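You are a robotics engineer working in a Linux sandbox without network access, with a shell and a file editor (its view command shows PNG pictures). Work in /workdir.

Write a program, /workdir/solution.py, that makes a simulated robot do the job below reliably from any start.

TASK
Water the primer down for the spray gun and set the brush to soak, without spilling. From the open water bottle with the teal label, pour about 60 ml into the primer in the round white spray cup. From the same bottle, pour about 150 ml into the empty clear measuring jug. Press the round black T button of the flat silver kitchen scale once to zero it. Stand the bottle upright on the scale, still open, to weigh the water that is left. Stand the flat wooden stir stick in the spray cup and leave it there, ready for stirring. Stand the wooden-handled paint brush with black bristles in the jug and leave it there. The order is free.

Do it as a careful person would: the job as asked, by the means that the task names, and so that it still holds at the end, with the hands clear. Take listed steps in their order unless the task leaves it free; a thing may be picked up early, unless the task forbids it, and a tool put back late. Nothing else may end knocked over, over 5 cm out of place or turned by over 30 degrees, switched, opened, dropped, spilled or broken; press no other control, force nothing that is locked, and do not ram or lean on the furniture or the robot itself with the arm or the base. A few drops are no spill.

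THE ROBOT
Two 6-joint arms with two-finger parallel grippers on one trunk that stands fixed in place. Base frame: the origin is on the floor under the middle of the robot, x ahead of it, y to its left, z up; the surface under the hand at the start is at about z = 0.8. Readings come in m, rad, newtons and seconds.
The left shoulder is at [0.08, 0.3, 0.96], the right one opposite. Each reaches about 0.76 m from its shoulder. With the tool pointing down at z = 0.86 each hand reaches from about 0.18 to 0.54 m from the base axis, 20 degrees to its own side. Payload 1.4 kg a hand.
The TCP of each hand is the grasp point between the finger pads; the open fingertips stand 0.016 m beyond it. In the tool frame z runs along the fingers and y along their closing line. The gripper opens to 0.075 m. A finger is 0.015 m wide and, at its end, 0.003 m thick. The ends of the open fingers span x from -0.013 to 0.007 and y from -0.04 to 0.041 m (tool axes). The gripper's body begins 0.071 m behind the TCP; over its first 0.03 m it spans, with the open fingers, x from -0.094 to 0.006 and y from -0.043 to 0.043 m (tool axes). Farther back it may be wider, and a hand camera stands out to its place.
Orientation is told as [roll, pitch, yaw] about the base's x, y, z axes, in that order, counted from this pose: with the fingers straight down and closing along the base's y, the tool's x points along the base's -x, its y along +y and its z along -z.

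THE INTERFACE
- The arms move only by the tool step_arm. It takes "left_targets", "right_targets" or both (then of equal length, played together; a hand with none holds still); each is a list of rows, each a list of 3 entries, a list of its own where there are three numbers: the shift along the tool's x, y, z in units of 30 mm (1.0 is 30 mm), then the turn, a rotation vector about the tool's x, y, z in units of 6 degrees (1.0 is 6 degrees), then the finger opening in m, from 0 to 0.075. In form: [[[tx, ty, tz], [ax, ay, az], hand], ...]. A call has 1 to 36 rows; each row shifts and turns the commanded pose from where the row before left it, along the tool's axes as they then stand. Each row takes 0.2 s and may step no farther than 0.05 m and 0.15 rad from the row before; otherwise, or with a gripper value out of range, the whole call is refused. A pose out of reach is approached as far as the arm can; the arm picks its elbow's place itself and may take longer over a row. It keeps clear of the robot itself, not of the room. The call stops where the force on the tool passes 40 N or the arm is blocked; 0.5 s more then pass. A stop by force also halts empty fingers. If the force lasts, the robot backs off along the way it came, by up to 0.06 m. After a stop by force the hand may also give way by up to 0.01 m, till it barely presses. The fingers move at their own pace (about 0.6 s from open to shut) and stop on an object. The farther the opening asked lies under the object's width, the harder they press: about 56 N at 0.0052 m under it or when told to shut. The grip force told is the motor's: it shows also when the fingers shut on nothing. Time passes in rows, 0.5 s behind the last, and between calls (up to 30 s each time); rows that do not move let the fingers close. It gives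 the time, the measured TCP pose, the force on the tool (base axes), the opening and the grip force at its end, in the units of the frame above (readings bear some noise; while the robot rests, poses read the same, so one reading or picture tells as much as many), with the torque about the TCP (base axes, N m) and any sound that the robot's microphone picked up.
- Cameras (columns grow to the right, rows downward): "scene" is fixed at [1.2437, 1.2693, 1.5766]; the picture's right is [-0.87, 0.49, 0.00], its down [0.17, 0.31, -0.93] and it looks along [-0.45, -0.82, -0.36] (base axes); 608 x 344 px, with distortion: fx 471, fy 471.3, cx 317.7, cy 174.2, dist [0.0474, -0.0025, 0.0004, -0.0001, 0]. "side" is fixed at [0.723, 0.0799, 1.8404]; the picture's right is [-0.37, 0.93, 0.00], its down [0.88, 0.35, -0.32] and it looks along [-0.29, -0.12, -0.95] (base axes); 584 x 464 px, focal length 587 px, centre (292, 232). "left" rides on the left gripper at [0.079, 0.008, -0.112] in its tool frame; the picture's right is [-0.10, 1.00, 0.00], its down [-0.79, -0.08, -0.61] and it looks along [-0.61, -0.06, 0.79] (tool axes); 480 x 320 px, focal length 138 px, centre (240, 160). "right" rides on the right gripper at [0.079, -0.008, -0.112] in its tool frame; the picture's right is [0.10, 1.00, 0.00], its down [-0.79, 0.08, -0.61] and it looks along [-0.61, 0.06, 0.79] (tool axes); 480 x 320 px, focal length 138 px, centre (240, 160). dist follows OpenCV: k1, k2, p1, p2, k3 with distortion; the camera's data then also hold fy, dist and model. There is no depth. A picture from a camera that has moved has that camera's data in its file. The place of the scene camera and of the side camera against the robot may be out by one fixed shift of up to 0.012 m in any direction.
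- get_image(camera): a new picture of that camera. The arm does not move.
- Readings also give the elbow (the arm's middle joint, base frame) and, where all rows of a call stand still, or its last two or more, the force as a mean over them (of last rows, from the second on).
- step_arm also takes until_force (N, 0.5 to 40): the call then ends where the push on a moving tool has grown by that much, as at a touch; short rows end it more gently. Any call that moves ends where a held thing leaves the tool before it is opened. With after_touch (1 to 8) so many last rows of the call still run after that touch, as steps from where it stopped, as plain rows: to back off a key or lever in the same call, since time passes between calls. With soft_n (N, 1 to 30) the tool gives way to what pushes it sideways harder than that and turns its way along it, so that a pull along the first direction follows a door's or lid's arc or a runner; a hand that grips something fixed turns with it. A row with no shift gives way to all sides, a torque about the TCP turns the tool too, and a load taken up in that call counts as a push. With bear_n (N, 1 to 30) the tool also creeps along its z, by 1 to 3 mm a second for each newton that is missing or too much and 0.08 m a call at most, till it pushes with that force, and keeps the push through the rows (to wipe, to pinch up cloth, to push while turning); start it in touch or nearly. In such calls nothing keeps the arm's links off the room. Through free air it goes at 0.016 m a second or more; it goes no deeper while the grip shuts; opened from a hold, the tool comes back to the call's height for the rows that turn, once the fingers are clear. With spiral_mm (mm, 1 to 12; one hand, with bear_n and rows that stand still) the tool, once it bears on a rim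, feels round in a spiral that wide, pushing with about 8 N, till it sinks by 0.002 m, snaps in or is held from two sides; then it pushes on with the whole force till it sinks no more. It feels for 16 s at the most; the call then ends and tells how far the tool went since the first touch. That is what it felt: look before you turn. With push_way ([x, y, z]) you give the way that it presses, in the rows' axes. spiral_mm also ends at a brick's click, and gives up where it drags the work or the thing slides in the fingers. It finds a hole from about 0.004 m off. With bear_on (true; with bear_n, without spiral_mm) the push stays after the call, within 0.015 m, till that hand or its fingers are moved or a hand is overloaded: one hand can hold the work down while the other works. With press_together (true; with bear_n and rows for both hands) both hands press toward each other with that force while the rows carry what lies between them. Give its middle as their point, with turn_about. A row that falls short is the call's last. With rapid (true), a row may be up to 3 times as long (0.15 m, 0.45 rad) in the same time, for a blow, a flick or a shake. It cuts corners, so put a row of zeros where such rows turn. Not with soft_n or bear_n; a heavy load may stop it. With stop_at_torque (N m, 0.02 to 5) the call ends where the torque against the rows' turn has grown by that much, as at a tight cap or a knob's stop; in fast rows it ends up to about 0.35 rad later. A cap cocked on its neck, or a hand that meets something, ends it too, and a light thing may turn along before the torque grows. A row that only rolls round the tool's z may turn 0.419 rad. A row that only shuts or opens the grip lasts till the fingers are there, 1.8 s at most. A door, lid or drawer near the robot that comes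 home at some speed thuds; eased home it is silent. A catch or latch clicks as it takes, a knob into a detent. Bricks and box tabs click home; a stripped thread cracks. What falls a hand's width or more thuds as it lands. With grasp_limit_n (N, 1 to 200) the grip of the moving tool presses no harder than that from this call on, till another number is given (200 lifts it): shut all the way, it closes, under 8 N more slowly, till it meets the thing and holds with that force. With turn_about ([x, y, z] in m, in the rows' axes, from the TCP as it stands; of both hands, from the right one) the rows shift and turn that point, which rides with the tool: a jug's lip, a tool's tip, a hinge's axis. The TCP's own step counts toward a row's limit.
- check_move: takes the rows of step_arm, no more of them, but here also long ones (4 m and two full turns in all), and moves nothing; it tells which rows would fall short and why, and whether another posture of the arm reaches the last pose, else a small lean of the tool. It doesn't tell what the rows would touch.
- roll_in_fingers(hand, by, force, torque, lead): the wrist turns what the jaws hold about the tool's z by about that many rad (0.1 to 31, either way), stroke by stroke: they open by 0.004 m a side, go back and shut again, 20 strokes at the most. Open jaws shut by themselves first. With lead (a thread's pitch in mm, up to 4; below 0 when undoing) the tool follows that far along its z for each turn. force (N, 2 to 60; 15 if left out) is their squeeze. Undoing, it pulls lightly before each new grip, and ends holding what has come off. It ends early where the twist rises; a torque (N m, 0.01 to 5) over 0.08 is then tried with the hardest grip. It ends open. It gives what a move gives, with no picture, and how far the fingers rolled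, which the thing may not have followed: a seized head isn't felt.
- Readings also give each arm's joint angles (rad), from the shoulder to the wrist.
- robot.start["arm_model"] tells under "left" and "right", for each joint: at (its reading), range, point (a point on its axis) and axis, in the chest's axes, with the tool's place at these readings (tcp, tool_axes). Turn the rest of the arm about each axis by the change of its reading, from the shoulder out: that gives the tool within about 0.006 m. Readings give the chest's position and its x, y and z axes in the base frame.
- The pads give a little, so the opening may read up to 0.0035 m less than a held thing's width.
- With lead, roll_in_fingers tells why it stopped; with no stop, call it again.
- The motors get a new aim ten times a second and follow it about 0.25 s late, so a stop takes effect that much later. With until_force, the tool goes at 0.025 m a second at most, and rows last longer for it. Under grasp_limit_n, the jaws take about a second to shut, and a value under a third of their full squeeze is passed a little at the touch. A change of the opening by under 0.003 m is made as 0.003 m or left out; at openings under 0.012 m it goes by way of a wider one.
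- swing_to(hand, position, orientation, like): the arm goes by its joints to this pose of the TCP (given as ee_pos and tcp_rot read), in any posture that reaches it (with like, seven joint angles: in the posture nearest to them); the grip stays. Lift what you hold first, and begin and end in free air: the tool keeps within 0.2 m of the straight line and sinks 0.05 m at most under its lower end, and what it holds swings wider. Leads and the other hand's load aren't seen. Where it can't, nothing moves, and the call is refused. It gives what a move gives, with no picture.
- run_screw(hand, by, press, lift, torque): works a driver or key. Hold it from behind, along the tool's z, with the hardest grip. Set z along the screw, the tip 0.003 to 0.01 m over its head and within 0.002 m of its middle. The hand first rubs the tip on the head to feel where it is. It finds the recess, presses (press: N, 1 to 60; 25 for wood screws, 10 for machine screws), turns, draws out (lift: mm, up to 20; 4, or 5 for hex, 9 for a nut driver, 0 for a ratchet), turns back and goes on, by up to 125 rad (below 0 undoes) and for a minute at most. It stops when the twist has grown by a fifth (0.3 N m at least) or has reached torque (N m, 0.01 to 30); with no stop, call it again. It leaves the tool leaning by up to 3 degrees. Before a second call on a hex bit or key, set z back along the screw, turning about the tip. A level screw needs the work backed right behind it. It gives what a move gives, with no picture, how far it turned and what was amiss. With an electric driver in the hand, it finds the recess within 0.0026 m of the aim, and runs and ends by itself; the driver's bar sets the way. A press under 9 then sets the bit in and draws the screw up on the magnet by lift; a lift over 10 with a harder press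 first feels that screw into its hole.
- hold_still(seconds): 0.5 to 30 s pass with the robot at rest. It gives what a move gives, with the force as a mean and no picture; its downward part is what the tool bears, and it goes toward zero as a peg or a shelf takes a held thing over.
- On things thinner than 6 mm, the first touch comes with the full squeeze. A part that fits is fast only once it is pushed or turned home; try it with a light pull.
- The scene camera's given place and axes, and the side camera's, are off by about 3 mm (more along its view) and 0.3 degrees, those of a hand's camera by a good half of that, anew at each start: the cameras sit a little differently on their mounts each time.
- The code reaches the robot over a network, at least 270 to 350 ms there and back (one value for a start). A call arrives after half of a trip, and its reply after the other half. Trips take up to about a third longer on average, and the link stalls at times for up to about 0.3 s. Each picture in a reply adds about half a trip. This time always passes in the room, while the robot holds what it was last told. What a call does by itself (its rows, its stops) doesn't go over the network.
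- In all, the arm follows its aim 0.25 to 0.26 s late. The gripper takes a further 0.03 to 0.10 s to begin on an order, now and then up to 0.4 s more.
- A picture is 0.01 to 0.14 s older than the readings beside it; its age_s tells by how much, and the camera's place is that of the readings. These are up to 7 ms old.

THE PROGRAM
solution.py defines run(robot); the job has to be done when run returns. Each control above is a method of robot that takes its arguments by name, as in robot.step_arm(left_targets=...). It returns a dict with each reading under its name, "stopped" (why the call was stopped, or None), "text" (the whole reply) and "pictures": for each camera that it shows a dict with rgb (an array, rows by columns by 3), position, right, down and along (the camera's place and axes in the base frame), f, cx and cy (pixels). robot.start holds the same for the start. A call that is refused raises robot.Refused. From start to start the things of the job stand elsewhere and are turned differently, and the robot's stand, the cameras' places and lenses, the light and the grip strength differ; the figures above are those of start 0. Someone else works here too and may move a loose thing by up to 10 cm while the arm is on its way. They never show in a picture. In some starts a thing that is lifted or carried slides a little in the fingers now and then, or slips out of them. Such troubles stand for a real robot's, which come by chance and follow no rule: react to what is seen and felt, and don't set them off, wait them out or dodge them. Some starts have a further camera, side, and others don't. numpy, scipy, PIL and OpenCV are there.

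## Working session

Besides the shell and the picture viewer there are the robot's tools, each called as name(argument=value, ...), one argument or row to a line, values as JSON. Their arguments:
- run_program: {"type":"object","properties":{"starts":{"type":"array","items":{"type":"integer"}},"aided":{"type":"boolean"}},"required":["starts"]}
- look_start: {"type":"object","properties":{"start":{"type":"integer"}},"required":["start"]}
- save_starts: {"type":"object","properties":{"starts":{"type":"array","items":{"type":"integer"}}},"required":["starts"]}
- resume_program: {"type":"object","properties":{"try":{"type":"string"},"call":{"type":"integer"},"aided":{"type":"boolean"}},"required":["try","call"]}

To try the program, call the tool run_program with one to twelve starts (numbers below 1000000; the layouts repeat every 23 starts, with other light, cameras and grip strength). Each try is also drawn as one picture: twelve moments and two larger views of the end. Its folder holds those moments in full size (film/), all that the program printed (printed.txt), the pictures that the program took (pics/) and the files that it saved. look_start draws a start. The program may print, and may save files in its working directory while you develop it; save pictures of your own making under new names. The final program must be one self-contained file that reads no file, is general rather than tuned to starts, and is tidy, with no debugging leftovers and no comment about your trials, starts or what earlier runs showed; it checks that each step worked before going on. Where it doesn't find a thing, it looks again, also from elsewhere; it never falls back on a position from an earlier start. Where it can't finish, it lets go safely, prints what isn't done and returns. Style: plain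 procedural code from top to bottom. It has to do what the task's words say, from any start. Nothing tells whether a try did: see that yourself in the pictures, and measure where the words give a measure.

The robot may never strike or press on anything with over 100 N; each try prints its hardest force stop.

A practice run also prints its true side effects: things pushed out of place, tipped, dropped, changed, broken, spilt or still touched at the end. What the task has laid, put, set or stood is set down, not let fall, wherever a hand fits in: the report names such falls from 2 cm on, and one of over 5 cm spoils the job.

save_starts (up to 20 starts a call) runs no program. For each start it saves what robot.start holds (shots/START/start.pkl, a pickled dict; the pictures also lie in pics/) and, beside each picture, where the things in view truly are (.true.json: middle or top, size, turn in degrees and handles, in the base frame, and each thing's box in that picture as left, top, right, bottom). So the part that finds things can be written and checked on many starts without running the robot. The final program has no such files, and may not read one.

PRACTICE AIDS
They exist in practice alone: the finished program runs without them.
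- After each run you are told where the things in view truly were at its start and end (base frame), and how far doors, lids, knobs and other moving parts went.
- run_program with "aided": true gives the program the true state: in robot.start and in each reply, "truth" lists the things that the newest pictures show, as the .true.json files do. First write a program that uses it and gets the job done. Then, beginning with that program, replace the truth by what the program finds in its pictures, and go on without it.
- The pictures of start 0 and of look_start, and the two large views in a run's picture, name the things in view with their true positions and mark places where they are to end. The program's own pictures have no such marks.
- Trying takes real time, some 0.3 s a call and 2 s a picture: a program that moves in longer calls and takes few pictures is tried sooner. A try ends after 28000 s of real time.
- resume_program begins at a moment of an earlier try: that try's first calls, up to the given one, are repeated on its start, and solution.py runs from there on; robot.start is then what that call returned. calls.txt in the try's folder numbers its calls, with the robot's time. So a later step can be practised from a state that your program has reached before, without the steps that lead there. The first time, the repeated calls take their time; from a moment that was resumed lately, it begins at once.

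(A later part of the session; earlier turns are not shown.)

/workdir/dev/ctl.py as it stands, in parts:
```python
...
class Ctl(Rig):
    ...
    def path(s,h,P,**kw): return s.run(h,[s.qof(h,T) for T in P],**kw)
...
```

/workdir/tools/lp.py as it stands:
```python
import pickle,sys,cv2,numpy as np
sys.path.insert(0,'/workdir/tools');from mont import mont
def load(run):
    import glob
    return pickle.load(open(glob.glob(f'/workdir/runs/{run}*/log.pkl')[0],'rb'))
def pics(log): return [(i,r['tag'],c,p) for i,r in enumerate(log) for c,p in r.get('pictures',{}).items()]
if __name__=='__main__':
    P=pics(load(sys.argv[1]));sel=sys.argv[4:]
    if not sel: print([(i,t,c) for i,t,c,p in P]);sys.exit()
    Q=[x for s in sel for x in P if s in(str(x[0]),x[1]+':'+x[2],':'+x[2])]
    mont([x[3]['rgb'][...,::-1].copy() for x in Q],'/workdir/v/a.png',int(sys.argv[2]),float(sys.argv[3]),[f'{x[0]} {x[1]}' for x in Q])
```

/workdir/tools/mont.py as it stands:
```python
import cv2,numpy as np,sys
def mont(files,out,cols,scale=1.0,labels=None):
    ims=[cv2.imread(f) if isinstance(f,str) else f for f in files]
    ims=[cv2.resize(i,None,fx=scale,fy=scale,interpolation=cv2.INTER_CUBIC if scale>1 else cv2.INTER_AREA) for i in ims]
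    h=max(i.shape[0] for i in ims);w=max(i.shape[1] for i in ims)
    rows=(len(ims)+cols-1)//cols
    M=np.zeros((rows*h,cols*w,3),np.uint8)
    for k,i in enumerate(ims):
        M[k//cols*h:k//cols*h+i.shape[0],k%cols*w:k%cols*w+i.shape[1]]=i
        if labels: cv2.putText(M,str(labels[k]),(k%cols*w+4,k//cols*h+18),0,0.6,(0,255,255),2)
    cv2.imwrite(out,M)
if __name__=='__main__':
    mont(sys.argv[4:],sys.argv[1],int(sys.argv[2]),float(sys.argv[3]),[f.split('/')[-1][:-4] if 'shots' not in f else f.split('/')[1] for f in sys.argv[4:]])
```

run_program(
  starts=[5700,5701,5702,5703,5704,5705,5706,5707,5708,5709,5710,5711],
  aided=true,
)

```text
start 5700: the program ran to its end; ended at 816 s after 304 calls; force stops 0; side effects: none; picture: runs/062_start5700/film.png
truly, at the start (base frame, m): kitchen scale tare button middle [0.454, 0.175, 0.819], slid to -0.0 (shut 0.0, open 0.002); water bottle middle [0.743, 0.012, 0.9], turned 46.0 degrees; spray cup middle [0.567, 0.011, 0.859], turned 76.0 degrees; measuring jug middle [0.57, -0.175, 0.872], turned -90.0 degrees; kitchen scale pan top [0.558, 0.23, 0.818], turned -90.0 degrees; stir stick middle [0.394, -0.02, 0.802], turned 80.0 degrees; paint brush middle [0.419, -0.265, 0.808], turned -180.0 degrees; water bottle cap middle [0.41, 0.27, 0.805], turned -90.0 degrees; kitchen scale middle [0.54, 0.23, 0.809], turned -90.0 degrees
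truly, at the end (base frame, m): kitchen scale tare button middle [0.454, 0.175, 0.819], slid to -0.0 (shut 0.0, open 0.002); water bottle middle [0.56, 0.231, 0.918], turned 147.0 degrees; spray cup middle [0.567, 0.011, 0.859], turned 76.0 degrees; measuring jug middle [0.57, -0.174, 0.872], turned -90.0 degrees; kitchen scale pan top [0.558, 0.23, 0.818], turned -90.0 degrees; stir stick middle [0.605, -0.012, 0.936], turned 149.0 degrees; paint brush middle [0.579, -0.14, 0.9], turned -121.0 degrees; water bottle cap middle [0.41, 0.27, 0.805], turned -90.0 degrees; kitchen scale middle [0.54, 0.23, 0.809], turned -90.0 degrees
truly, parts that move: kitchen scale tare button slides from 0 (shut) to 2 (open) mm: -0 at the start, -0 to 1.8 on the way, -0 at the end
Mishap: the arm was stopped: stopped in row 14 (left hand): the arm was blocked; the commanded pose is now the measured one
By the scale, the jug got 151 ml and the cup 58 ml.

start 5701: the program ran to its end; ended at 732 s after 270 calls; force stops 0; side effects: none; picture: runs/062_start5701/film.png
truly, at the start (base frame, m): kitchen scale tare button middle [0.454, 0.175, 0.819], slid to -0.0 (shut 0.0, open 0.002); water bottle middle [0.721, 0.062, 0.9], turned -7.0 degrees; spray cup middle [0.604, 0.038, 0.86], turned -93.0 degrees; measuring jug middle [0.533, -0.152, 0.872], turned 2.0 degrees; kitchen scale pan top [0.558, 0.23, 0.818], turned -90.0 degrees; stir stick middle [0.38, 0.018, 0.802], turned 91.0 degrees; paint brush middle [0.419, -0.265, 0.808], turned -180.0 degrees; water bottle cap middle [0.41, 0.27, 0.805], turned -90.0 degrees; kitchen scale middle [0.54, 0.23, 0.809], turned -90.0 degrees
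truly, at the end (base frame, m): kitchen scale tare button middle [0.454, 0.175, 0.819], slid to -0.0 (shut 0.0, open 0.002); water bottle middle [0.56, 0.229, 0.917], turned 47.0 degrees; spray cup middle [0.604, 0.038, 0.86], turned -93.0 degrees; measuring jug middle [0.533, -0.152, 0.872], turned 2.0 degrees; kitchen scale pan top [0.558, 0.23, 0.818], turned -90.0 degrees; stir stick middle [0.647, 0.05, 0.937], turned -165.0 degrees; paint brush middle [0.538, -0.153, 0.9], turned 174.0 degrees; water bottle cap middle [0.41, 0.27, 0.805], turned -90.0 degrees; kitchen scale middle [0.54, 0.23, 0.809], turned -90.0 degrees
truly, parts that move: kitchen scale tare button slides from 0 (shut) to 2 (open) mm: -0 at the start, -0 to 2 on the way, -0 at the end
By the scale, the jug got 144 ml and the cup 58 ml.

start 5702: the program ran to its end; ended at 778 s after 292 calls; force stops 0; side effects: none; picture: runs/062_start5702/film.png
truly, at the start (base frame, m): kitchen scale tare button middle [0.404, 0.275, 0.819], slid to -0.0 (shut 0.0, open 0.002); water bottle middle [0.77, 0.256, 0.9], turned -134.0 degrees; spray cup middle [0.551, 0.137, 0.86], turned 13.0 degrees; measuring jug middle [0.52, -0.075, 0.872], turned -90.0 degrees; kitchen scale pan top [0.508, 0.33, 0.818], turned -90.0 degrees; stir stick middle [0.362, 0.088, 0.802], turned -65.0 degrees; paint brush middle [0.369, -0.165, 0.808], turned -180.0 degrees; water bottle cap middle [0.36, 0.37, 0.805], turned -90.0 degrees; kitchen scale middle [0.49, 0.33, 0.809], turned -90.0 degrees
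truly, at the end (base frame, m): kitchen scale tare button middle [0.404, 0.275, 0.819], slid to -0.0 (shut 0.0, open 0.002); water bottle middle [0.511, 0.33, 0.918], turned -46.0 degrees; spray cup middle [0.551, 0.137, 0.86], turned 13.0 degrees; measuring jug middle [0.521, -0.074, 0.872], turned -90.0 degrees; kitchen scale pan top [0.508, 0.33, 0.818], turned -90.0 degrees; stir stick middle [0.593, 0.152, 0.937], turned -160.0 degrees; paint brush middle [0.542, -0.055, 0.901], turned -158.0 degrees; water bottle cap middle [0.36, 0.37, 0.805], turned -90.0 degrees; kitchen scale middle [0.49, 0.33, 0.809], turned -90.0 degrees
truly, parts that move: kitchen scale tare button slides from 0 (shut) to 2 (open) mm: -0 at the start, -0 to 2 on the way, -0 at the end
By the scale, the jug got 148 ml and the cup 58 ml.

start 5703: the program ran to its end; ended at 722 s after 272 calls; force stops 0; side effects: none; picture: runs/062_start5703/film.png
truly, at the start (base frame, m): kitchen scale tare button middle [0.504, 0.125, 0.819], slid to -0.0 (shut 0.0, open 0.002); water bottle middle [0.765, 0.062, 0.9], turned 140.0 degrees; spray cup middle [0.6, -0.022, 0.859], turned -87.0 degrees; measuring jug middle [0.624, -0.197, 0.872], turned -15.0 degrees; kitchen scale pan top [0.608, 0.18, 0.818], turned -90.0 degrees; stir stick middle [0.469, -0.099, 0.802], turned 77.0 degrees; paint brush middle [0.469, -0.315, 0.808], turned -180.0 degrees; water bottle cap middle [0.46, 0.22, 0.805], turned -90.0 degrees; kitchen scale middle [0.59, 0.18, 0.809], turned -90.0 degrees
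truly, at the end (base frame, m): kitchen scale tare button middle [0.504, 0.125, 0.819], slid to -0.0 (shut 0.0, open 0.002); water bottle middle [0.614, 0.184, 0.917], turned 125.0 degrees; spray cup middle [0.6, -0.022, 0.859], turned -87.0 degrees; measuring jug middle [0.624, -0.197, 0.872], turned -15.0 degrees; kitchen scale pan top [0.608, 0.18, 0.818], turned -90.0 degrees; stir stick middle [0.639, -0.002, 0.936], turned -152.0 degrees; paint brush middle [0.633, -0.166, 0.908], turned -132.0 degrees; water bottle cap middle [0.46, 0.22, 0.805], turned -90.0 degrees
truly, parts that move: kitchen scale tare button slides from 0 (shut) to 2 (open) mm: -0 at the start, -0 to 2 on the way, -0 at the end
By the scale, the jug got 151 ml and the cup 59 ml.

start 5704: the program ran to its end; ended at 617 s after 240 calls; force stops 0; side effects: none; picture: runs/062_start5704/film.png
truly, at the start (base frame, m): kitchen scale tare button middle [0.454, 0.125, 0.819], slid to -0.0 (shut 0.0, open 0.002); water bottle middle [0.704, 0.036, 0.9], turned -119.0 degrees; spray cup middle [0.532, 0.006, 0.859], turned -175.0 degrees; measuring jug middle [0.599, -0.176, 0.873], turned 6.0 degrees; kitchen scale pan top [0.558, 0.18, 0.818], turned -90.0 degrees; stir stick middle [0.42, -0.02, 0.802], turned -90.0 degrees; paint brush middle [0.419, -0.315, 0.808], turned -180.0 degrees; water bottle cap middle [0.41, 0.22, 0.805], turned -90.0 degrees; kitchen scale middle [0.54, 0.18, 0.809], turned -90.0 degrees
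truly, at the end (base frame, m): kitchen scale tare button middle [0.454, 0.125, 0.819], slid to -0.0 (shut 0.0, open 0.002); water bottle middle [0.564, 0.183, 0.918], turned -109.0 degrees; spray cup middle [0.532, 0.006, 0.859], turned -175.0 degrees; measuring jug middle [0.599, -0.177, 0.873], turned 6.0 degrees; kitchen scale pan top [0.558, 0.18, 0.818], turned -90.0 degrees; stir stick middle [0.568, 0.032, 0.936], turned -143.0 degrees; paint brush middle [0.605, -0.175, 0.9], turned -167.0 degrees; water bottle cap middle [0.41, 0.22, 0.805], turned -90.0 degrees; kitchen scale middle [0.54, 0.18, 0.809], turned -90.0 degrees
truly, parts that move: kitchen scale tare button slides from 0 (shut) to 2 (open) mm: -0 at the start, -0 to 2 on the way, -0 at the end
By the scale, the jug got 143 ml and the cup 58 ml.

start 5705: the program ran to its end; ended at 730 s after 269 calls; force stops 0; side effects: none; picture: runs/062_start5705/film.png
truly, at the start (base frame, m): kitchen scale tare button middle [0.454, 0.225, 0.819], slid to -0.0 (shut 0.0, open 0.002); water bottle middle [0.723, 0.149, 0.9], turned 26.0 degrees; spray cup middle [0.577, 0.085, 0.86], turned 79.0 degrees; measuring jug middle [0.57, -0.125, 0.872], turned -90.0 degrees; kitchen scale pan top [0.558, 0.28, 0.818], turned -90.0 degrees; stir stick middle [0.388, 0.124, 0.802], turned 92.0 degrees; paint brush middle [0.419, -0.215, 0.808], turned -180.0 degrees; water bottle cap middle [0.41, 0.32, 0.805], turned -90.0 degrees; kitchen scale middle [0.54, 0.28, 0.809], turned -90.0 degrees
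truly, at the end (base frame, m): kitchen scale tare button middle [0.454, 0.225, 0.819], slid to -0.0 (shut 0.0, open 0.002); water bottle middle [0.562, 0.285, 0.918], turned -26.0 degrees; spray cup middle [0.577, 0.085, 0.86], turned 79.0 degrees; measuring jug middle [0.57, -0.124, 0.872], turned -90.0 degrees; kitchen scale pan top [0.558, 0.28, 0.818], turned -90.0 degrees; stir stick middle [0.61, 0.107, 0.933], turned -147.0 degrees; paint brush middle [0.597, -0.089, 0.908], turned -153.0 degrees; water bottle cap middle [0.41, 0.32, 0.805], turned -90.0 degrees; kitchen scale middle [0.54, 0.28, 0.809], turned -90.0 degrees
truly, parts that move: kitchen scale tare button slides from 0 (shut) to 2 (open) mm: -0 at the start, -0 to 2 on the way, -0 at the end
By the scale, the jug got 150 ml and the cup 57 ml.

start 5706: the program ran to its end; ended at 795 s after 298 calls; force stops 0; side effects: none; picture: runs/062_start5706/film.png
truly, at the start (base frame, m): kitchen scale tare button middle [0.404, 0.225, 0.819], slid to -0.0 (shut 0.0, open 0.002); water bottle middle [0.766, 0.191, 0.9], turned -144.0 degrees; spray cup middle [0.473, 0.073, 0.859], turned -71.0 degrees; measuring jug middle [0.56, -0.134, 0.873], turned 85.0 degrees; kitchen scale pan top [0.508, 0.28, 0.818], turned -90.0 degrees; stir stick middle [0.33, 0.058, 0.802], turned 93.0 degrees; paint brush middle [0.369, -0.215, 0.808], turned -180.0 degrees; water bottle cap middle [0.36, 0.32, 0.805], turned -90.0 degrees; kitchen scale middle [0.49, 0.28, 0.809], turned -90.0 degrees
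truly, at the end (base frame, m): kitchen scale tare button middle [0.404, 0.225, 0.819], slid to -0.0 (shut 0.0, open 0.002); water bottle middle [0.513, 0.284, 0.918], turned 10.0 degrees; spray cup middle [0.473, 0.073, 0.859], turned -71.0 degrees; measuring jug middle [0.563, -0.134, 0.873], turned 84.0 degrees; kitchen scale pan top [0.508, 0.28, 0.818], turned -90.0 degrees; stir stick middle [0.517, 0.076, 0.936], turned -175.0 degrees; paint brush middle [0.581, -0.142, 0.9], turned -162.0 degrees; water bottle cap middle [0.36, 0.32, 0.805], turned -90.0 degrees; kitchen scale middle [0.49, 0.28, 0.809], turned -90.0 degrees
truly, parts that move: kitchen scale tare button slides from 0 (shut) to 2 (open) mm: -0 at the start, -0 to 1.8 on the way, -0 at the end
By the scale, the jug got 144 ml and the cup 65 ml.

start 5707: the program ran to its end; ended at 756 s after 278 calls; force stops 0; side effects: none; picture: runs/062_start5707/film.png
truly, at the start (base frame, m): kitchen scale tare button middle [0.404, 0.175, 0.819], slid to -0.0 (shut 0.0, open 0.002); water bottle middle [0.697, 0.063, 0.9], turned 111.0 degrees; spray cup middle [0.543, 0.034, 0.86], turned -18.0 degrees; measuring jug middle [0.568, -0.154, 0.873], turned 2.0 degrees; kitchen scale pan top [0.508, 0.23, 0.818], turned -90.0 degrees; stir stick middle [0.37, 0.03, 0.802], turned -90.0 degrees; paint brush middle [0.369, -0.265, 0.808], turned -180.0 degrees; water bottle cap middle [0.36, 0.27, 0.805], turned -90.0 degrees; kitchen scale middle [0.49, 0.23, 0.809], turned -90.0 degrees
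truly, at the end (base frame, m): kitchen scale tare button middle [0.404, 0.175, 0.819], slid to -0.0 (shut 0.0, open 0.002); water bottle middle [0.51, 0.232, 0.918], turned -166.0 degrees; spray cup middle [0.543, 0.034, 0.86], turned -18.0 degrees; measuring jug middle [0.57, -0.153, 0.873], turned 0.0 degrees; kitchen scale pan top [0.508, 0.23, 0.818], turned -90.0 degrees; stir stick middle [0.574, 0.063, 0.935], turned -139.0 degrees; paint brush middle [0.565, -0.133, 0.902], turned -131.0 degrees; water bottle cap middle [0.36, 0.27, 0.805], turned -90.0 degrees; kitchen scale middle [0.49, 0.23, 0.809], turned -90.0 degrees
truly, parts that move: kitchen scale tare button slides from 0 (shut) to 2 (open) mm: -0 at the start, -0 to 2 on the way, -0 at the end
Mishap: the bottle has been moved
By the scale, the jug got 146 ml and the cup 66 ml.

start 5708: the program ran to its end; ended at 787 s after 289 calls; force stops 0; side effects: none; picture: runs/062_start5708/film.png
truly, at the start (base frame, m): kitchen scale tare button middle [0.404, 0.175, 0.819], slid to -0.0 (shut 0.0, open 0.002); water bottle middle [0.701, 0.051, 0.9], turned -78.0 degrees; spray cup middle [0.539, 0.014, 0.86], turned -108.0 degrees; measuring jug middle [0.532, -0.161, 0.873], turned -179.0 degrees; kitchen scale pan top [0.508, 0.23, 0.818], turned -90.0 degrees; stir stick middle [0.396, -0.037, 0.802], turned 98.0 degrees; paint brush middle [0.369, -0.265, 0.808], turned -180.0 degrees; water bottle cap middle [0.36, 0.27, 0.805], turned -90.0 degrees; kitchen scale middle [0.49, 0.23, 0.809], turned -90.0 degrees
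truly, at the end (base frame, m): kitchen scale tare button middle [0.404, 0.175, 0.819], slid to -0.0 (shut 0.0, open 0.002); water bottle middle [0.509, 0.235, 0.918], turned 12.0 degrees; spray cup middle [0.539, 0.014, 0.86], turned -108.0 degrees; measuring jug middle [0.533, -0.16, 0.873], turned -178.0 degrees; kitchen scale pan top [0.508, 0.23, 0.818], turned -90.0 degrees; stir stick middle [0.578, -0.009, 0.938], turned 149.0 degrees; paint brush middle [0.568, -0.133, 0.908], turned -119.0 degrees; water bottle cap middle [0.36, 0.27, 0.805], turned -90.0 degrees; kitchen scale middle [0.49, 0.23, 0.809], turned -90.0 degrees
truly, parts that move: kitchen scale tare button slides from 0 (shut) to 2 (open) mm: -0 at the start, -0 to 2 on the way, -0 at the end
Mishap: the arm was stopped: stopped in row 10 (right hand): the held thing left the tool; the commanded pose is now the measured one
By the scale, the jug got 154 ml and the cup 55 ml.

start 5709: the program ran to its end; ended at 974 s after 341 calls; force stops 0; side effects: none; picture: runs/062_start5709/film.png
truly, at the start (base frame, m): kitchen scale tare button middle [0.454, 0.175, 0.819], slid to -0.0 (shut 0.0, open 0.002); water bottle middle [0.778, 0.157, 0.9], turned -77.0 degrees; spray cup middle [0.611, 0.016, 0.86], turned -119.0 degrees; measuring jug middle [0.57, -0.175, 0.872], turned -90.0 degrees; kitchen scale pan top [0.558, 0.23, 0.818], turned -90.0 degrees; stir stick middle [0.383, -0.032, 0.802], turned -86.0 degrees; paint brush middle [0.419, -0.265, 0.808], turned -180.0 degrees; water bottle cap middle [0.41, 0.27, 0.805], turned -90.0 degrees; kitchen scale middle [0.54, 0.23, 0.809], turned -90.0 degrees
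truly, at the end (base frame, m): kitchen scale tare button middle [0.454, 0.175, 0.819], slid to -0.0 (shut 0.0, open 0.002); water bottle middle [0.567, 0.232, 0.918], turned -15.0 degrees; spray cup middle [0.611, 0.016, 0.86], turned -119.0 degrees; measuring jug middle [0.57, -0.174, 0.872], turned -90.0 degrees; kitchen scale pan top [0.558, 0.23, 0.818], turned -90.0 degrees; stir stick middle [0.655, 0.013, 0.937], turned 177.0 degrees; paint brush middle [0.584, -0.143, 0.9], turned -135.0 degrees; water bottle cap middle [0.41, 0.27, 0.805], turned -90.0 degrees; kitchen scale middle [0.54, 0.23, 0.809], turned -90.0 degrees
truly, parts that move: kitchen scale tare button slides from 0 (shut) to 2 (open) mm: -0 at the start, -0 to 2 on the way, -0 at the end
Mishap: the arm was stopped: stopped in row 8 (left hand): the held thing left the tool; the commanded pose is now the measured one
Mishap: the arm was stopped: stopped in row 8 (left hand): the held thing left the tool; the commanded pose is now the measured one
Mishap: the brush has been moved
By the scale, the jug got 154 ml and the cup 68 ml.

start 5710: the program ran to its end; ended at 713 s after 268 calls; force stops 0; side effects: none; picture: runs/062_start5710/film.png
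truly, at the start (base frame, m): kitchen scale tare button middle [0.504, 0.225, 0.819], slid to -0.0 (shut 0.0, open 0.002); water bottle middle [0.75, 0.052, 0.9], turned -29.0 degrees; spray cup middle [0.585, 0.085, 0.859], turned 93.0 degrees; measuring jug middle [0.593, -0.089, 0.872], turned -161.0 degrees; kitchen scale pan top [0.608, 0.28, 0.818], turned -90.0 degrees; stir stick middle [0.47, 0.08, 0.802], turned -90.0 degrees; paint brush middle [0.469, -0.215, 0.808], turned -180.0 degrees; water bottle cap middle [0.46, 0.32, 0.805], turned -90.0 degrees; kitchen scale middle [0.59, 0.28, 0.809], turned -90.0 degrees
truly, at the end (base frame, m): kitchen scale tare button middle [0.504, 0.225, 0.819], slid to -0.0 (shut 0.0, open 0.002); water bottle middle [0.612, 0.281, 0.917], turned -14.0 degrees; spray cup middle [0.585, 0.085, 0.859], turned 93.0 degrees; measuring jug middle [0.593, -0.088, 0.872], turned -161.0 degrees; kitchen scale pan top [0.608, 0.28, 0.818], turned -90.0 degrees; stir stick middle [0.627, 0.102, 0.937], turned -160.0 degrees; paint brush middle [0.618, -0.064, 0.901], turned -132.0 degrees; water bottle cap middle [0.46, 0.32, 0.805], turned -90.0 degrees; kitchen scale middle [0.59, 0.28, 0.809], turned -90.0 degrees
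truly, parts that move: kitchen scale tare button slides from 0 (shut) to 2 (open) mm: -0 at the start, -0 to 1.7 on the way, -0 at the end
By the scale, the jug got 146 ml and the cup 61 ml.

start 5711: the program ran to its end; ended at 691 s after 264 calls; force stops 0; side effects: none; picture: runs/062_start5711/film.png
truly, at the start (base frame, m): kitchen scale tare button middle [0.354, 0.175, 0.819], slid to -0.0 (shut 0.0, open 0.002); water bottle middle [0.682, 0.081, 0.9], turned -138.0 degrees; spray cup middle [0.469, 0.045, 0.859], turned -4.0 degrees; measuring jug middle [0.462, -0.116, 0.872], turned 176.0 degrees; kitchen scale pan top [0.458, 0.23, 0.818], turned -90.0 degrees; stir stick middle [0.327, -0.027, 0.802], turned -89.0 degrees; paint brush middle [0.319, -0.265, 0.808], turned -180.0 degrees; kitchen scale middle [0.44, 0.23, 0.809], turned -90.0 degrees; water bottle cap middle [0.31, 0.27, 0.805], turned -90.0 degrees; paint can key middle [0.834, 0.271, 0.803], turned -51.0 degrees
truly, at the end (base frame, m): kitchen scale tare button middle [0.354, 0.175, 0.819], slid to -0.0 (shut 0.0, open 0.002); water bottle middle [0.465, 0.23, 0.918], turned -55.0 degrees; spray cup middle [0.469, 0.045, 0.859], turned -4.0 degrees; measuring jug middle [0.462, -0.116, 0.872], turned 176.0 degrees; kitchen scale pan top [0.458, 0.23, 0.818], turned -90.0 degrees; stir stick middle [0.513, 0.049, 0.936], turned -174.0 degrees; paint brush middle [0.481, -0.097, 0.9], turned -98.0 degrees; water bottle cap middle [0.31, 0.27, 0.805], turned -90.0 degrees; kitchen scale middle [0.44, 0.23, 0.809], turned -90.0 degrees
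truly, parts that move: kitchen scale tare button slides from 0 (shut) to 2 (open) mm: -0 at the start, -0 to 2 on the way, -0 at the end
By the scale, the jug got 143 ml and the cup 63 ml.
```

```bash
cd /workdir && cat tools/a5.py | head -40; python tools/a5.py runs/062_start57* 2>&1 | tail -30; cat runs/062_start5700/out.txt | head -60; ls runs/062_start5700
```

```text
# believed vs true bottle pose at each pour's last picture
from env import *
for name in sys.argv[1:]:
    L=load(name);print('==',name)
    for i,r in enumerate(L):
        if r['S'].get('pouring') and r['S']['pouring'][1] is None and not (L[i-1]['S'].get('pouring') and L[i-1]['S']['pouring'][1] is None):
            p=L[i-1];S.clear();S.update(r['S']);S['last']=p['read'];v=r['S']['pouring'][0]
            B=tool('left')@S['left']['grip'];t=p['tr']['water bottle'];tv=p['tr'][NAME[v]]
            c=carry(B,[(0,0,.1)])[0];V=S['things'][v][:3,3];TV=tpose(tv,v)[:3,3]
            j=next(k for k in range(i,len(L)) if L[k]['S'].get('grams')!=r['S']['grams'] or k==len(L)-1)
            d=next((L[k]['S']['pouring'][1] for k in range(i,j+1) if L[k]['S'].get('pouring') and L[k]['S']['pouring'][1]),None)
            print(i,v,'dose',d and round(d),'got',r['S']['grams']-L[j]['S']['grams'],'tilt',round(tilt_of(B)/DEG,1),t['tilt'],'bias',round(S['bias']/DEG,1),'rel err',((c-V)-(t['centre']-TV)).round(3)*1e3,'held',round(held_at(),3),'vessel err',((V-TV)*1e3).round())
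Traceback (most recent call last):
  File "/workdir/tools/a5.py", line 4, in <module>
    L=load(name);print('==',name)
  File "/workdir/tools/lp.py", line 5, in load
    return pickle.load(open(glob.glob(f'/workdir/runs/{run}*/log.pkl')[0],'rb'))
                            ~~~~~~~~~~~~~~~~~~~~~~~~~~~~~~~~~~~~~~~~~~^^^
IndexError: list index out of range
> begin #1 t=None real=0
   l #1 n=8 at [0.397 0.3   0.986] err [-1  0  2] [ 0.   0.4 -0.1] op 0.075 0.1 F [-4.2, 0.1, -2.5]
 > park left #2 t=2.3 real=2
  plan bent cost 0.28
    l #2 n=17 at [0.29 0.45 1.05] err [1 0 2] [ 0.2 -0.1 -0.1] op 0.075 0.2 F [1.7, 1.3, 2.3]
   r #4 n=8 at [ 0.397 -0.299  0.984] err [-1  1  2] [-0.   0.1  0. ] op 0.075 0.1 F [-4.8, 0.1, -2.7]
 > park right #5 t=10.1 real=10
  plan bent cost 0.43
    r #5 n=21 at [ 0.29 -0.45  1.05] err [-3  1 -5] [ 0.9  1.1 -0. ] op 0.075 0.1 F [0.9, 0.0, 2.2]
 reg scene8 q=0.44 [-5 -4  2] [-0.1 -0.   0.3]
 reg left0 q=0.45 [11 -2 -2] [-0.2  1.2 -1. ]
 cal left None [14 -4 -4] [ 1.2 -0.2  1. ] q=0.45
 reg right0 q=0.57 [ 2 -6  0] [ 0.2 -0.4  1.9]
 cal right None [ 1 -2  1] [-0.3  0.2 -1.9] q=0.57
 survey sca 0.86/129>0.86[ 5 -6] bot 0.62/159>0.62[ 4 -4] cup 0.60/134>0.60[ 4 -5] jug 0.53/200>0.53 sti 0.80/166>0.80[ 4 -3] bru 0.63/124>0.63[ 1 -3] ['scale', 'bottle', 'cup', 'jug', 'stick', 'brush']
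> zero_scale #11 t=16.2 real=81
 plan [0.   1.36] cost 0.00
   l #11 n=16 at [0.459 0.169 0.906] err [4 0 0] [-0.1 -0.7  0.1] op 0.0 35.5 F [-4.8, 2.5, -1.5]
 survey sca 0.94/93[ 5 -6] bot 0.62/159[ 4 -4] cup 0.59/134[ 4 -5] jug 0.53/200 sti 0.80/166[ 4 -4] bru 0.63/124[ 1 -3] 
 reg left14 q=0.49 [0 0 1] [0.2 0.4 0.3]
 cal left None [15 -5 -4] [ 1.6 -0.1  0.8] q=0.49
 fit scale left14 q=0.87 w=71 moved [-1  0  0] [ 0.   0.  -0.3] | vs truth [ 4 -6  0] tilt 0.0/0
   l #15 n=7 at [0.458 0.17  0.861] err [-1  0 -1] [ 0.2 -0.1  0. ] op 0.0 35.5 F [0.9, -0.3, 1.8]
 reg left16 q=0.46 [-1  0  1] [ 0.1 -0.  -0.1]
 cal left None [14 -5 -3] [ 1.6 -0.   0.9] q=0.46
 fit scale left16 q=0.85 w=68 moved [-1 -1  0] [ 0.   0.  -0.3] | vs truth [ 3 -7  0] tilt 0.0/0
   l #17 n=4 at [0.457 0.17  0.844] err [ 0  0 -1] [ 0.3 -0.1 -0. ] op 0.0 35.7 F [-1.6, 0.8, 1.7]
 ! 18 ['heard: click']
   l #18 n=8 at [0.457 0.17  0.829] err [0 0 3] [ 0.2 -0.3 -0.1] op 0.0 35.6 F [0.0, 1.2, 4.1]
   l #19 n=9 at [0.457 0.17  0.896] err [-2  0  0] [ 0.1  0.2 -0.1] op 0.0 35.2 F [0.3, -0.3, -2.6]
> take_bottle #20 t=50.5 real=116
 plan [-0.725  0.101  0.124] cost 3.91
 plan [-0.725  0.101  0.124] cost 3.91
   l #20 n=18 at [0.668 0.077 0.965] err [-1  1 -2] [-0.1 -0.1  0.3] op 0.075 0.0 F [-0.2, -0.8, 0.9]
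 survey sca 0.88/78[ 5 -6] bot 0.61/159[ 4 -4] cup 0.59/134[ 4 -5] jug 0.53/200 sti 0.79/165[ 4 -4] bru 0.64/124[ 1 -3] 
 fit bottle left23 q=0.50 w=137 moved [4 5 1] [ 0.1  0.2 -0. ] | vs truth [9 0 1] tilt 0.2/0
   l #24 n=9 at [0.706 0.044 0.93 ] err [-1 -1  0] [ 0.1  0.1 -0.1] op 0.075 0.1 F [-0.9, 1.2, -0.1]
 fit bottle left25 q=0.57 w=153 moved [ 0 -3 -4] [-0.3  0.2 -0. ] | vs truth [ 4 -8 -4] tilt 0.4/0
   l #26 n=9 at [0.75  0.005 0.924] err [0 0 0] [ 0.3 -0.  -0.1] op 0.075 0.1 F [-12.1, 5.5, 0.6]
   l #27 n=1 at [0.75  0.005 0.924] err [-1 -1  1] [-0.   0.4 -0.1] op 0.0568 10.2 F [-3.8, 1.8, 0.5]
   l #28 n=3 at [0.75  0.005 0.924] err [-1 -1  1] [-0.   0.4 -0.1] op 0.0568 9.5 F [-3.6, 1.3, 1.4]
   l #29 n=5 at [0.75  0.005 0.924] err [ 0 -1  4] [-0.4  0.  -0.1] op 0.0568 9.7 F [0.9, -1.3, -1.7]
   l #30 n=9 at [0.739 0.015 0.985] err [-1  0 -8] [0.  0.8 0.3] op 0.0568 10.0 F [9.1, -3.7, -3.7]
 fit bottle side31+scene32 q=0.49 w=149 moved [-1 -1 -1] [-0.   1.7 -0. ] | vs truth [ 3 -5  3] tilt 2.1/1
 fit bottle side31+scene32 q=0.47 w=154 moved [ 0 -1 -1] [-0. -0.  0.] | vs truth [ 4 -5  3] tilt 0.6/1
 fit bottle side31+scene32 q=0.50 w=152 moved [  0  -1 -12] [-0.   1.9  0. ] | vs truth [ 4 -5  3] tilt 2.3/1
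 fit bottle side31+scene32 q=0.50 w=152 moved [0 0 0] [-0.   0.1  0. ] | vs truth [ 4 -5  3] tilt 2.4/1
 fit bottle side31+scene32 q=0.49 w=151 moved [ 0 -2 12] [-0.   1.8  0. ] | vs truth [ 3 -5  3] tilt 2.2/1
 fit bottle side31+scene32 q=0.49 w=151 moved [0 0 0] [-0.   0.1  0. ] | vs truth [ 3 -5  3] tilt 2.2/1
 fit bottle side31+scene32 q=0.33 w=172 moved [-2  0 -6] [ 0.  -6.3  0. ] | vs truth [ 2 -3 33] tilt 6.0/1
 fit bottle side31+scene32 q=0.34 w=175 moved [1 2 0] [-0.  -1.5  0. ] | vs truth [ 4  0 33] tilt 7.5/1
 fit bottle side31+scene32 q=0.32 w=152 moved [ 0 -2 18] [-0.   2.3  0. ] | vs truth [  4  -5 -14] tilt 2.7/1
 fit bottle side31+scene32 q=0.48 w=148 moved [-1  0 17] [-0.   0.1  0. ] | vs truth [ 3 -5  3] tilt 2.8/1
> stand_bottle scale #33 t=71.5 real=202
 plan [0.61] cost 0.00
 plan bent cost 0.14
   l #33 n=27 at [0.565 0.226 0.988] err [-1 -1  1] [-0.3 -0.5  0.1] op 0.0568 10.3 F [3.1, -1.2, -4.2]
 survey sca 0.91/79[ 5 -6] cup 0.69/134[ 4 -5] jug 0.53/200 sti 0.80/164[ 4 -4] bru 0.63/124[ 1 -3] 
 fit bottle side34+scene35 q=0.56 w=143 moved [0 6 4] [ 0.  -0.2 -0. ] | vs truth [ 3 -5  2] tilt 0.7/1
 fit bottle side34+scene35 q=0.56 w=142 moved [0 5 4] [-0.  0. -0.] | vs truth [ 3 -5  2] tilt 0.6/1
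calls.txt
film
film.png
log.pkl
out.txt
pics
printed.txt
solution.py
```

View /workdir/runs/062_start5709/film.png

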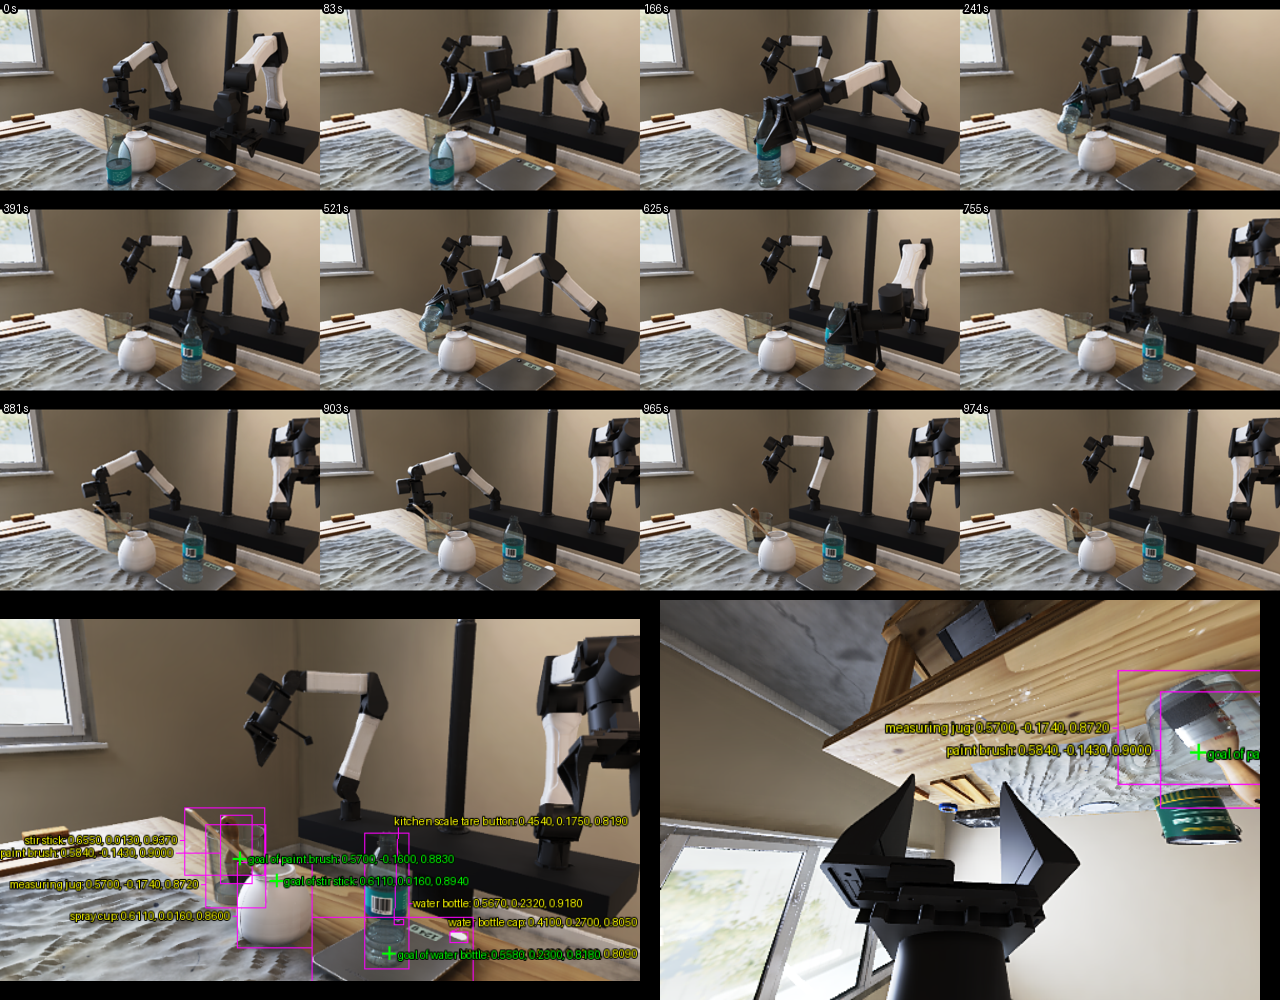

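```bash
cd /workdir && grep -n -i -B8 -A6 "blocked" runs/062_start5700/out.txt | cut -c1-220 | head -60; echo ------; grep -n -i -B4 -A3 "left the tool" runs/062_start5709/out.txt | cut -c1-220 | head -60; python tools/a5.py 062_start5709 062_start5706 062_start5707
```

```text
109- fit bottle side56+scene57 q=0.49 w=175 moved [  7   8 -14] [ 0. -0.  0.] | vs truth [ 3 -4 -1] tilt 64.8/65
110- fit bottle side56+scene57 q=0.49 w=176 moved [0 0 0] [ 0.   0.1 -0. ] | vs truth [ 3 -4 -1] tilt 64.8/65
111- fit bottle side56+scene57 q=0.49 w=175 moved [-11  -5  -4] [ 0. -0. -0.] | vs truth [ 3 -4 -1] tilt 64.8/65
112- fit bottle side56+scene57 q=0.49 w=175 moved [0 0 0] [-0.   0.2 -0. ] | vs truth [ 3 -4 -2] tilt 64.9/65
113- fit bottle side56+scene57 q=0.26 w=160 moved [ 2  6 -7] [ 0. -6.  0.] | vs truth [-19 -19  15] tilt 64.1/65
114- fit bottle side56+scene57 q=0.26 w=160 moved [0 0 0] [ 0. -0. -0.] | vs truth [-19 -19  15] tilt 64.1/65
115- fit bottle side56+scene57 q=0.29 w=190 moved [-14  -9   2] [ 0.  -0.8  0. ] | vs truth [17  5 -6] tilt 64.7/65
116- fit bottle side56+scene57 q=0.49 w=175 moved [-14  -9   4] [0. 1. 0.] | vs truth [ 3 -4 -2] tilt 64.9/65
117: ! 58 ['stops so far: 1', 'stopped in row 14 (left hand): the arm was blocked; the commanded pose is now the measured one']
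118- ! 59 ['stops so far: 1']
119-   l #59 n=8 at [ 0.668 -0.096  1.003] err [ -2   4 -17] [ 0.7  2.  -0. ] op 0.0563 9.0 F [-5.7, 3.2, -3.4]
120: TROUBLE the arm was stopped: stopped in row 14 (left hand): the arm was blocked; the commanded pose is now the measured one
121-> recover #60 t=148.7 real=465
122- plan [0. 0.] cost 0.00
123- > park left #60 t=148.7 real=465
124-  ! 60 ['stops so far: 1']
125-  ! 61 ['stops so far: 1']
126-    l #61 n=42 at [0.45 0.45 1.1 ] err [ 3 -3 -7] [ 1.5  4.  -0.4] op 0.0561 8.4 F [4.5, 0.8, 0.1]
------
39-   l #26 n=9 at [0.781 0.163 0.913] err [-1  1  1] [ 0.  -0.1  0.1] op 0.075 0.0 F [-17.9, 2.8, 1.0]
40-   l #27 n=1 at [0.781 0.163 0.913] err [-1 -1  2] [-0.   0.1 -0.5] op 0.0573 6.8 F [-0.7, -1.0, 1.2]
41-   l #28 n=3 at [0.781 0.163 0.913] err [ 0 -1  2] [ 0.  -0.1 -0.5] op 0.0561 10.1 F [2.2, -1.4, 2.2]
42-   l #29 n=5 at [0.781 0.163 0.913] err [1 1 7] [-0.1 -0.6 -0.3] op 0.0561 10.2 F [5.6, -1.7, -3.5]
43: ! 30 ['stopped in row 8 (left hand): the held thing left the tool; the commanded pose is now the measured one']
44: TROUBLE the arm was stopped: stopped in row 8 (left hand): the held thing left the tool; the commanded pose is now the measured one
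45-> recover #31 t=78.1 real=230
46-   l #31 n=1 at [0.772 0.166 1.011] err [ 0 -1  0] [ 0.  -0.1  0.2] op 0.0678 0.1 F [1.2, -0.3, 0.6]
47- plan [0.033 0.035] cost 1.03
--
62-   l #43 n=9 at [0.775 0.166 0.912] err [-1  0  0] [ 0.1 -0.   0.3] op 0.075 0.0 F [-13.5, 1.9, -0.9]
63-   l #44 n=1 at [0.775 0.166 0.912] err [0 0 0] [ 0.1  0.2 -0.3] op 0.0561 15.5 F [0.8, -0.7, 1.0]
64-   l #45 n=3 at [0.775 0.166 0.912] err [0 0 0] [ 0.1  0.2 -0.2] op 0.0552 10.3 F [1.3, -0.4, 0.9]
65-   l #46 n=5 at [0.775 0.166 0.912] err [1 0 3] [-0.2 -1.  -0.3] op 0.0552 10.2 F [16.6, -3.6, -2.8]
66: ! 47 ['stopped in row 8 (left hand): the held thing left the tool; the commanded pose is now the measured one']
67: TROUBLE the arm was stopped: stopped in row 8 (left hand): the held thing left the tool; the commanded pose is now the measured one
68-> recover #48 t=122.2 real=324
69-   l #48 n=1 at [0.769 0.167 1.005] err [0 0 0] [-0. -0. -0.] op 0.0498 0.2 F [2.2, -0.7, 0.4]
70- plan [0.069 0.089] cost 1.78
== 062_start5709
94 jug dose 97 got 72 tilt 66.2 64 bias 0.0 rel err [-4. -8. -3.] held 0.099 vessel err [ 2. 11.  0.]
124 jug dose 52 got 63 tilt 71.6 70 bias 1.3 rel err [-3. -8. -3.] held 0.093 vessel err [ 2. 11.  0.]
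153 jug dose 13 got 4 tilt 74.0 72 bias 0.7 rel err [-5. -7. -4.] held 0.096 vessel err [ 1. 10.  0.]
182 jug dose 11 got 15 tilt 74.0 73 bias 1.2 rel err [-4. -8. -3.] held 0.095 vessel err [ 1. 10.  0.]
210 cup dose 41 got 33 tilt 75.9 74 bias 1.0 rel err [-3. -1. -4.] held 0.092 vessel err [1. 5. 0.]
238 cup dose 21 got 35 tilt 74.1 74 bias 1.5 rel err [-0. -0. -2.] held 0.088 vessel err [1. 5. 0.]
== 062_start5706
60 jug dose 97 got 112 tilt 63.9 65 bias 0.0 rel err [0. 0. 2.] held 0.09 vessel err [-0. -1.  0.]
91 jug dose 28 got 25 tilt 69.9 70 bias -0.8 rel err [-1. -0.  1.] held 0.09 vessel err [-0. -2.  0.]
119 jug dose 12 got 7 tilt 71.6 72 bias -0.6 rel err [-1.  2. -2.] held 0.087 vessel err [-0. -2.  0.]
148 cup dose 41 got 34 tilt 71.8 72 bias -0.4 rel err [-4.  0. -2.] held 0.088 vessel err [ 2. -2.  0.]
175 cup dose 20 got 20 tilt 74.4 74 bias 0.0 rel err [-4.  0. -3.] held 0.086 vessel err [ 2. -2.  0.]
203 cup dose 6 got 11 tilt 75.1 75 bias 0.0 rel err [-3. -0. -2.] held 0.087 vessel err [ 2. -2.  0.]
== 062_start5707
65 jug dose 97 got 107 tilt 64.6 64 bias 0.0 rel err [ 2. -1.  1.] held 0.091 vessel err [-3.  5.  0.]
94 jug dose 31 got 26 tilt 69.4 69 bias -0.5 rel err [-0. -2. -1.] held 0.086 vessel err [-3.  5.  0.]
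123 jug dose 15 got 13 tilt 71.4 71 bias -0.3 rel err [ 1. -1. -0.] held 0.091 vessel err [-2.  5.  0.]
152 cup dose 41 got 43 tilt 72.0 72 bias -0.2 rel err [-2. -3. -1.] held 0.089 vessel err [1. 2. 0.]
181 cup dose 15 got 23 tilt 74.4 74 bias -0.3 rel err [-1. -3. -2.] held 0.09 vessel err [2. 2. 0.]
```

```bash
cd /workdir && sed -n 88,104p runs/062_start5700/out.txt | cut -c1-200; sed -n 120,175p runs/062_start5700/out.txt | grep -v "fit bottle" | cut -c1-200; python - <<'E'
import sys; sys.path.insert(0,'tools')
from env import *
L=load('062_start5700')
for i in range(54,62):
    r=L[i]
    print(i, r.keys() if i==54 else '', r['read'].get('left_joint angles'), r['read'].get('left_ee_pos'))
E
sed -n 55,62p runs/062_start5700/calls.txt | cut -c1-400
```

```text
   l #48 n=9 at [0.568 0.219 0.907] err [-1 -1  0] [-0.2 -0.2 -0.3] op 0.0746 0.0 F [0.5, 2.4, 2.8]
   l #49 n=1 at [0.568 0.219 0.907] err [-1 -1 -2] [ 0.1 -0.2 -0. ] op 0.0564 10.7 F [-5.2, -1.5, 0.8]
   l #50 n=3 at [0.568 0.219 0.907] err [-1 -1 -2] [ 0.1 -0.2 -0. ] op 0.0561 9.0 F [-3.3, -0.8, 1.3]
   l #51 n=5 at [0.568 0.219 0.907] err [-1 -1 -1] [ 0.1 -0.3 -0. ] op 0.0561 8.8 F [4.5, 1.3, -2.8]
   l #52 n=9 at [0.562 0.232 0.97 ] err [-2  1 -3] [0.4 0.5 0.2] op 0.0561 8.9 F [0.5, -1.5, -6.3]
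 fit bottle side53+scene54 q=0.53 w=169 moved [ 0 -2 -1] [ 0.  -1.4 -0. ] | vs truth [ 4 -4  1] tilt 1.0/1
 fit bottle side53+scene54 q=0.52 w=170 moved [ 0 -3  0] [ 0. -0. -0.] | vs truth [ 4 -5  2] tilt 0.6/1
 fit bottle side53+scene54 q=0.53 w=170 moved [  0  -2 -13] [ 0.  -1.4 -0. ] | vs truth [ 4 -4  1] tilt 1.0/1
 fit bottle side53+scene54 q=0.53 w=170 moved [0 0 0] [-0.  0. -0.] | vs truth [ 4 -4  1] tilt 1.0/1
 fit bottle side53+scene54 q=0.54 w=169 moved [ 0 -2 11] [ 0.  -1.2 -0. ] | vs truth [ 4 -4  1] tilt 0.8/1
 fit bottle side53+scene54 q=0.54 w=169 moved [0 0 0] [ 0.  -0.1  0. ] | vs truth [ 4 -4  1] tilt 0.9/1
 fit bottle side53+scene54 q=0.53 w=167 moved [  0  -2 -37] [ 0.  -1.4 -0. ] | vs truth [ 4 -4  2] tilt 0.9/1
 fit bottle side53+scene54 q=0.54 w=169 moved [ 0  0 -1] [-0.  -0.1 -0. ] | vs truth [ 4 -4  1] tilt 1.0/1
 fit bottle side53+scene54 q=0.53 w=170 moved [ 0 -2 35] [ 0.  -1.5 -0. ] | vs truth [ 4 -4  1] tilt 1.0/1
 fit bottle side53+scene54 q=0.54 w=169 moved [0 0 0] [-0.  0. -0.] | vs truth [ 4 -4  1] tilt 1.0/1
> pour jug #55 t=130.5 real=356
 plan [-2.499 -0.153  0.067  0.052  0.   ] cost 4.86
 TROUBLE the arm was stopped: stopped in row 14 (left hand): the arm was blocked; the commanded pose is now the measured one
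> recover #60 t=148.7 real=465
 plan [0. 0.] cost 0.00
 > park left #60 t=148.7 real=465
  ! 60 ['stops so far: 1']
  ! 61 ['stops so far: 1']
    l #61 n=42 at [0.45 0.45 1.1 ] err [ 3 -3 -7] [ 1.5  4.  -0.4] op 0.0561 8.4 F [4.5, 0.8, 0.1]
  ! 62 ['stops so far: 1']
 plan [0. 0.] cost 0.00
 > park right #63 t=159.9 real=491
 survey sca 0.85/129>0.85[ 6 -6] cup 0.69/134>0.69[ 5 -5] jug 0.53/200>0.53 sti 0.80/166>0.80[ 4 -4] bru 0.63/124>0.63[ 1 -3] 
> stand_bottle scale #65 t=159.9 real=502
 plan [-1.111] cost 0.01
 plan bent cost 0.37
 ! 65 ['stops so far: 1']
   l #65 n=30 at [0.573 0.225 0.953] err [1 1 0] [ 0.2 -0.2  0.4] op 0.0561 8.4 F [-5.3, -2.2, -2.9]
 survey sca 0.86/115[ 6 -6] cup 0.69/134[ 5 -5] jug 0.53/200 sti 0.80/166[ 4 -4] bru 0.64/124[ 1 -3] 
 ! 68 ['stops so far: 1']
   l #68 n=12 at [0.565 0.219 0.901] err [ 1 -1  5] [-0.  -0.8 -0.1] op 0.0561 8.3 F [0.4, 1.5, -0.1]
 ! 69 ['stops so far: 1']
   l #69 n=5 at [0.565 0.219 0.901] err [ 0 -1  4] [ 0.  -0.8  0. ] op 0.0561 9.1 F [-2.7, -0.5, 2.5]
 ! 70 ['stops so far: 1']
   l #70 n=1 at [0.565 0.219 0.901] err [1 0 4] [ 0.  -0.8  0.1] op 0.075 0.1 F [0.2, 0.7, -0.4]
 ! 71 ['stops so far: 1']
   l #71 n=11 at [0.531 0.289 0.918] err [0 1 0] [0.2 0.4 0.1] op 0.075 0.1 F [-1.0, -2.6, -1.8]
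> read_scale #72 t=187.8 real=593
 plan [-1.7    1.249  0.143] cost 4.92
 plan bent cost 0.86
 ! 72 ['stops so far: 1']
   l #72 n=25 at [0.452 0.168 0.861] err [ 1  1 -1] [ 0.1 -0.2  0.3] op 0.075 0.1 F [1.1, -0.8, 2.8]
 fit scale left73 q=0.83 w=64 moved [1 2 6] [-0.5  0.4 -0.1] | vs truth [ 6 -4  6] tilt 0.6/0
 display 346
WEIGH 346 {'jug': 0, 'cup': 0} bias 0.0
> take_bottle #74 t=194.2 real=604
 plan [-1.166  0.22   0.09 ] cost 0.24
 plan bent cost 0.92
 ! 74 ['stops so far: 1']
   l #74 n=29 at [0.523 0.319 0.961] err [ 1  0 -2] [ 0.6  0.1 -0.3] op 0.075 0.1 F [-1.7, -2.7, 0.3]
 survey sca 0.80/129[ 6 -6] bot 0.62/202>0.62[ 4 -5] cup 0.69/134[ 5 -5] jug 0.53/200 sti 0.80/166[ 4 -4] bru 0.64/124[ 1 -3] 
 ! 78 ['stops so far: 1']
   l #78 n=9 at [0.543 0.272 0.92 ] err [1 0 2] [-0.1 -0.6 -0.1] op 0.075 0.0 F [2.7, 2.4, 1.1]
 ! 80 ['stops so far: 1']
   l #80 n=9 at [0.566 0.218 0.907] err [-1 -1  0] [ 0.2 -0.3 -0.2] op 0.075 0.1 F [-0.1, 1.8, 2.6]
 ! 81 ['stops so far: 1']
54 dict_keys(['stopped', 'text', 'taken', 'truth', 'pictures', 'tag', 'kw', 'S', 'read', 'tr']) [-0.185, 0.522, 0.0, 1.663, 0.169, 0.318, -0.766] [0.5531, 0.2415, 0.9649]
55  [-0.185, 0.522, 0.0, 1.663, 0.169, 0.318, -0.766] [0.5531, 0.2415, 0.9649]
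56  [0.588, 0.911, 0.0, 1.131, -0.269, 1.372, -1.196] [0.6555, -0.0886, 0.9983]
57  [0.588, 0.911, 0.0, 1.131, -0.269, 1.372, -1.196] [0.6555, -0.0886, 0.9983]
58  [0.588, 0.911, 0.0, 1.131, -0.269, 1.372, -1.196] [0.6555, -0.0886, 0.9983]
59  [0.599, 0.923, 0.0, 1.129, -0.22, 1.426, -1.372] [0.6565, -0.0848, 0.987]
60  [0.581, 0.925, 0.0, 1.115, -0.229, 1.367, -1.185] [0.6572, -0.0851, 0.9874]
61  [-0.297, -0.215, 0.0, 2.119, -0.105, 1.593, -0.108] [0.4775, 0.4368, 1.0975]
55 138.9 s step_arm
56 139.2 s get_image
57 139.6 s get_image
58 146.3 s step_arm
59 148.7 s step_arm
60 156.9 s step_arm
61 158.9 s step_arm
62 159.9 s swing_to
```

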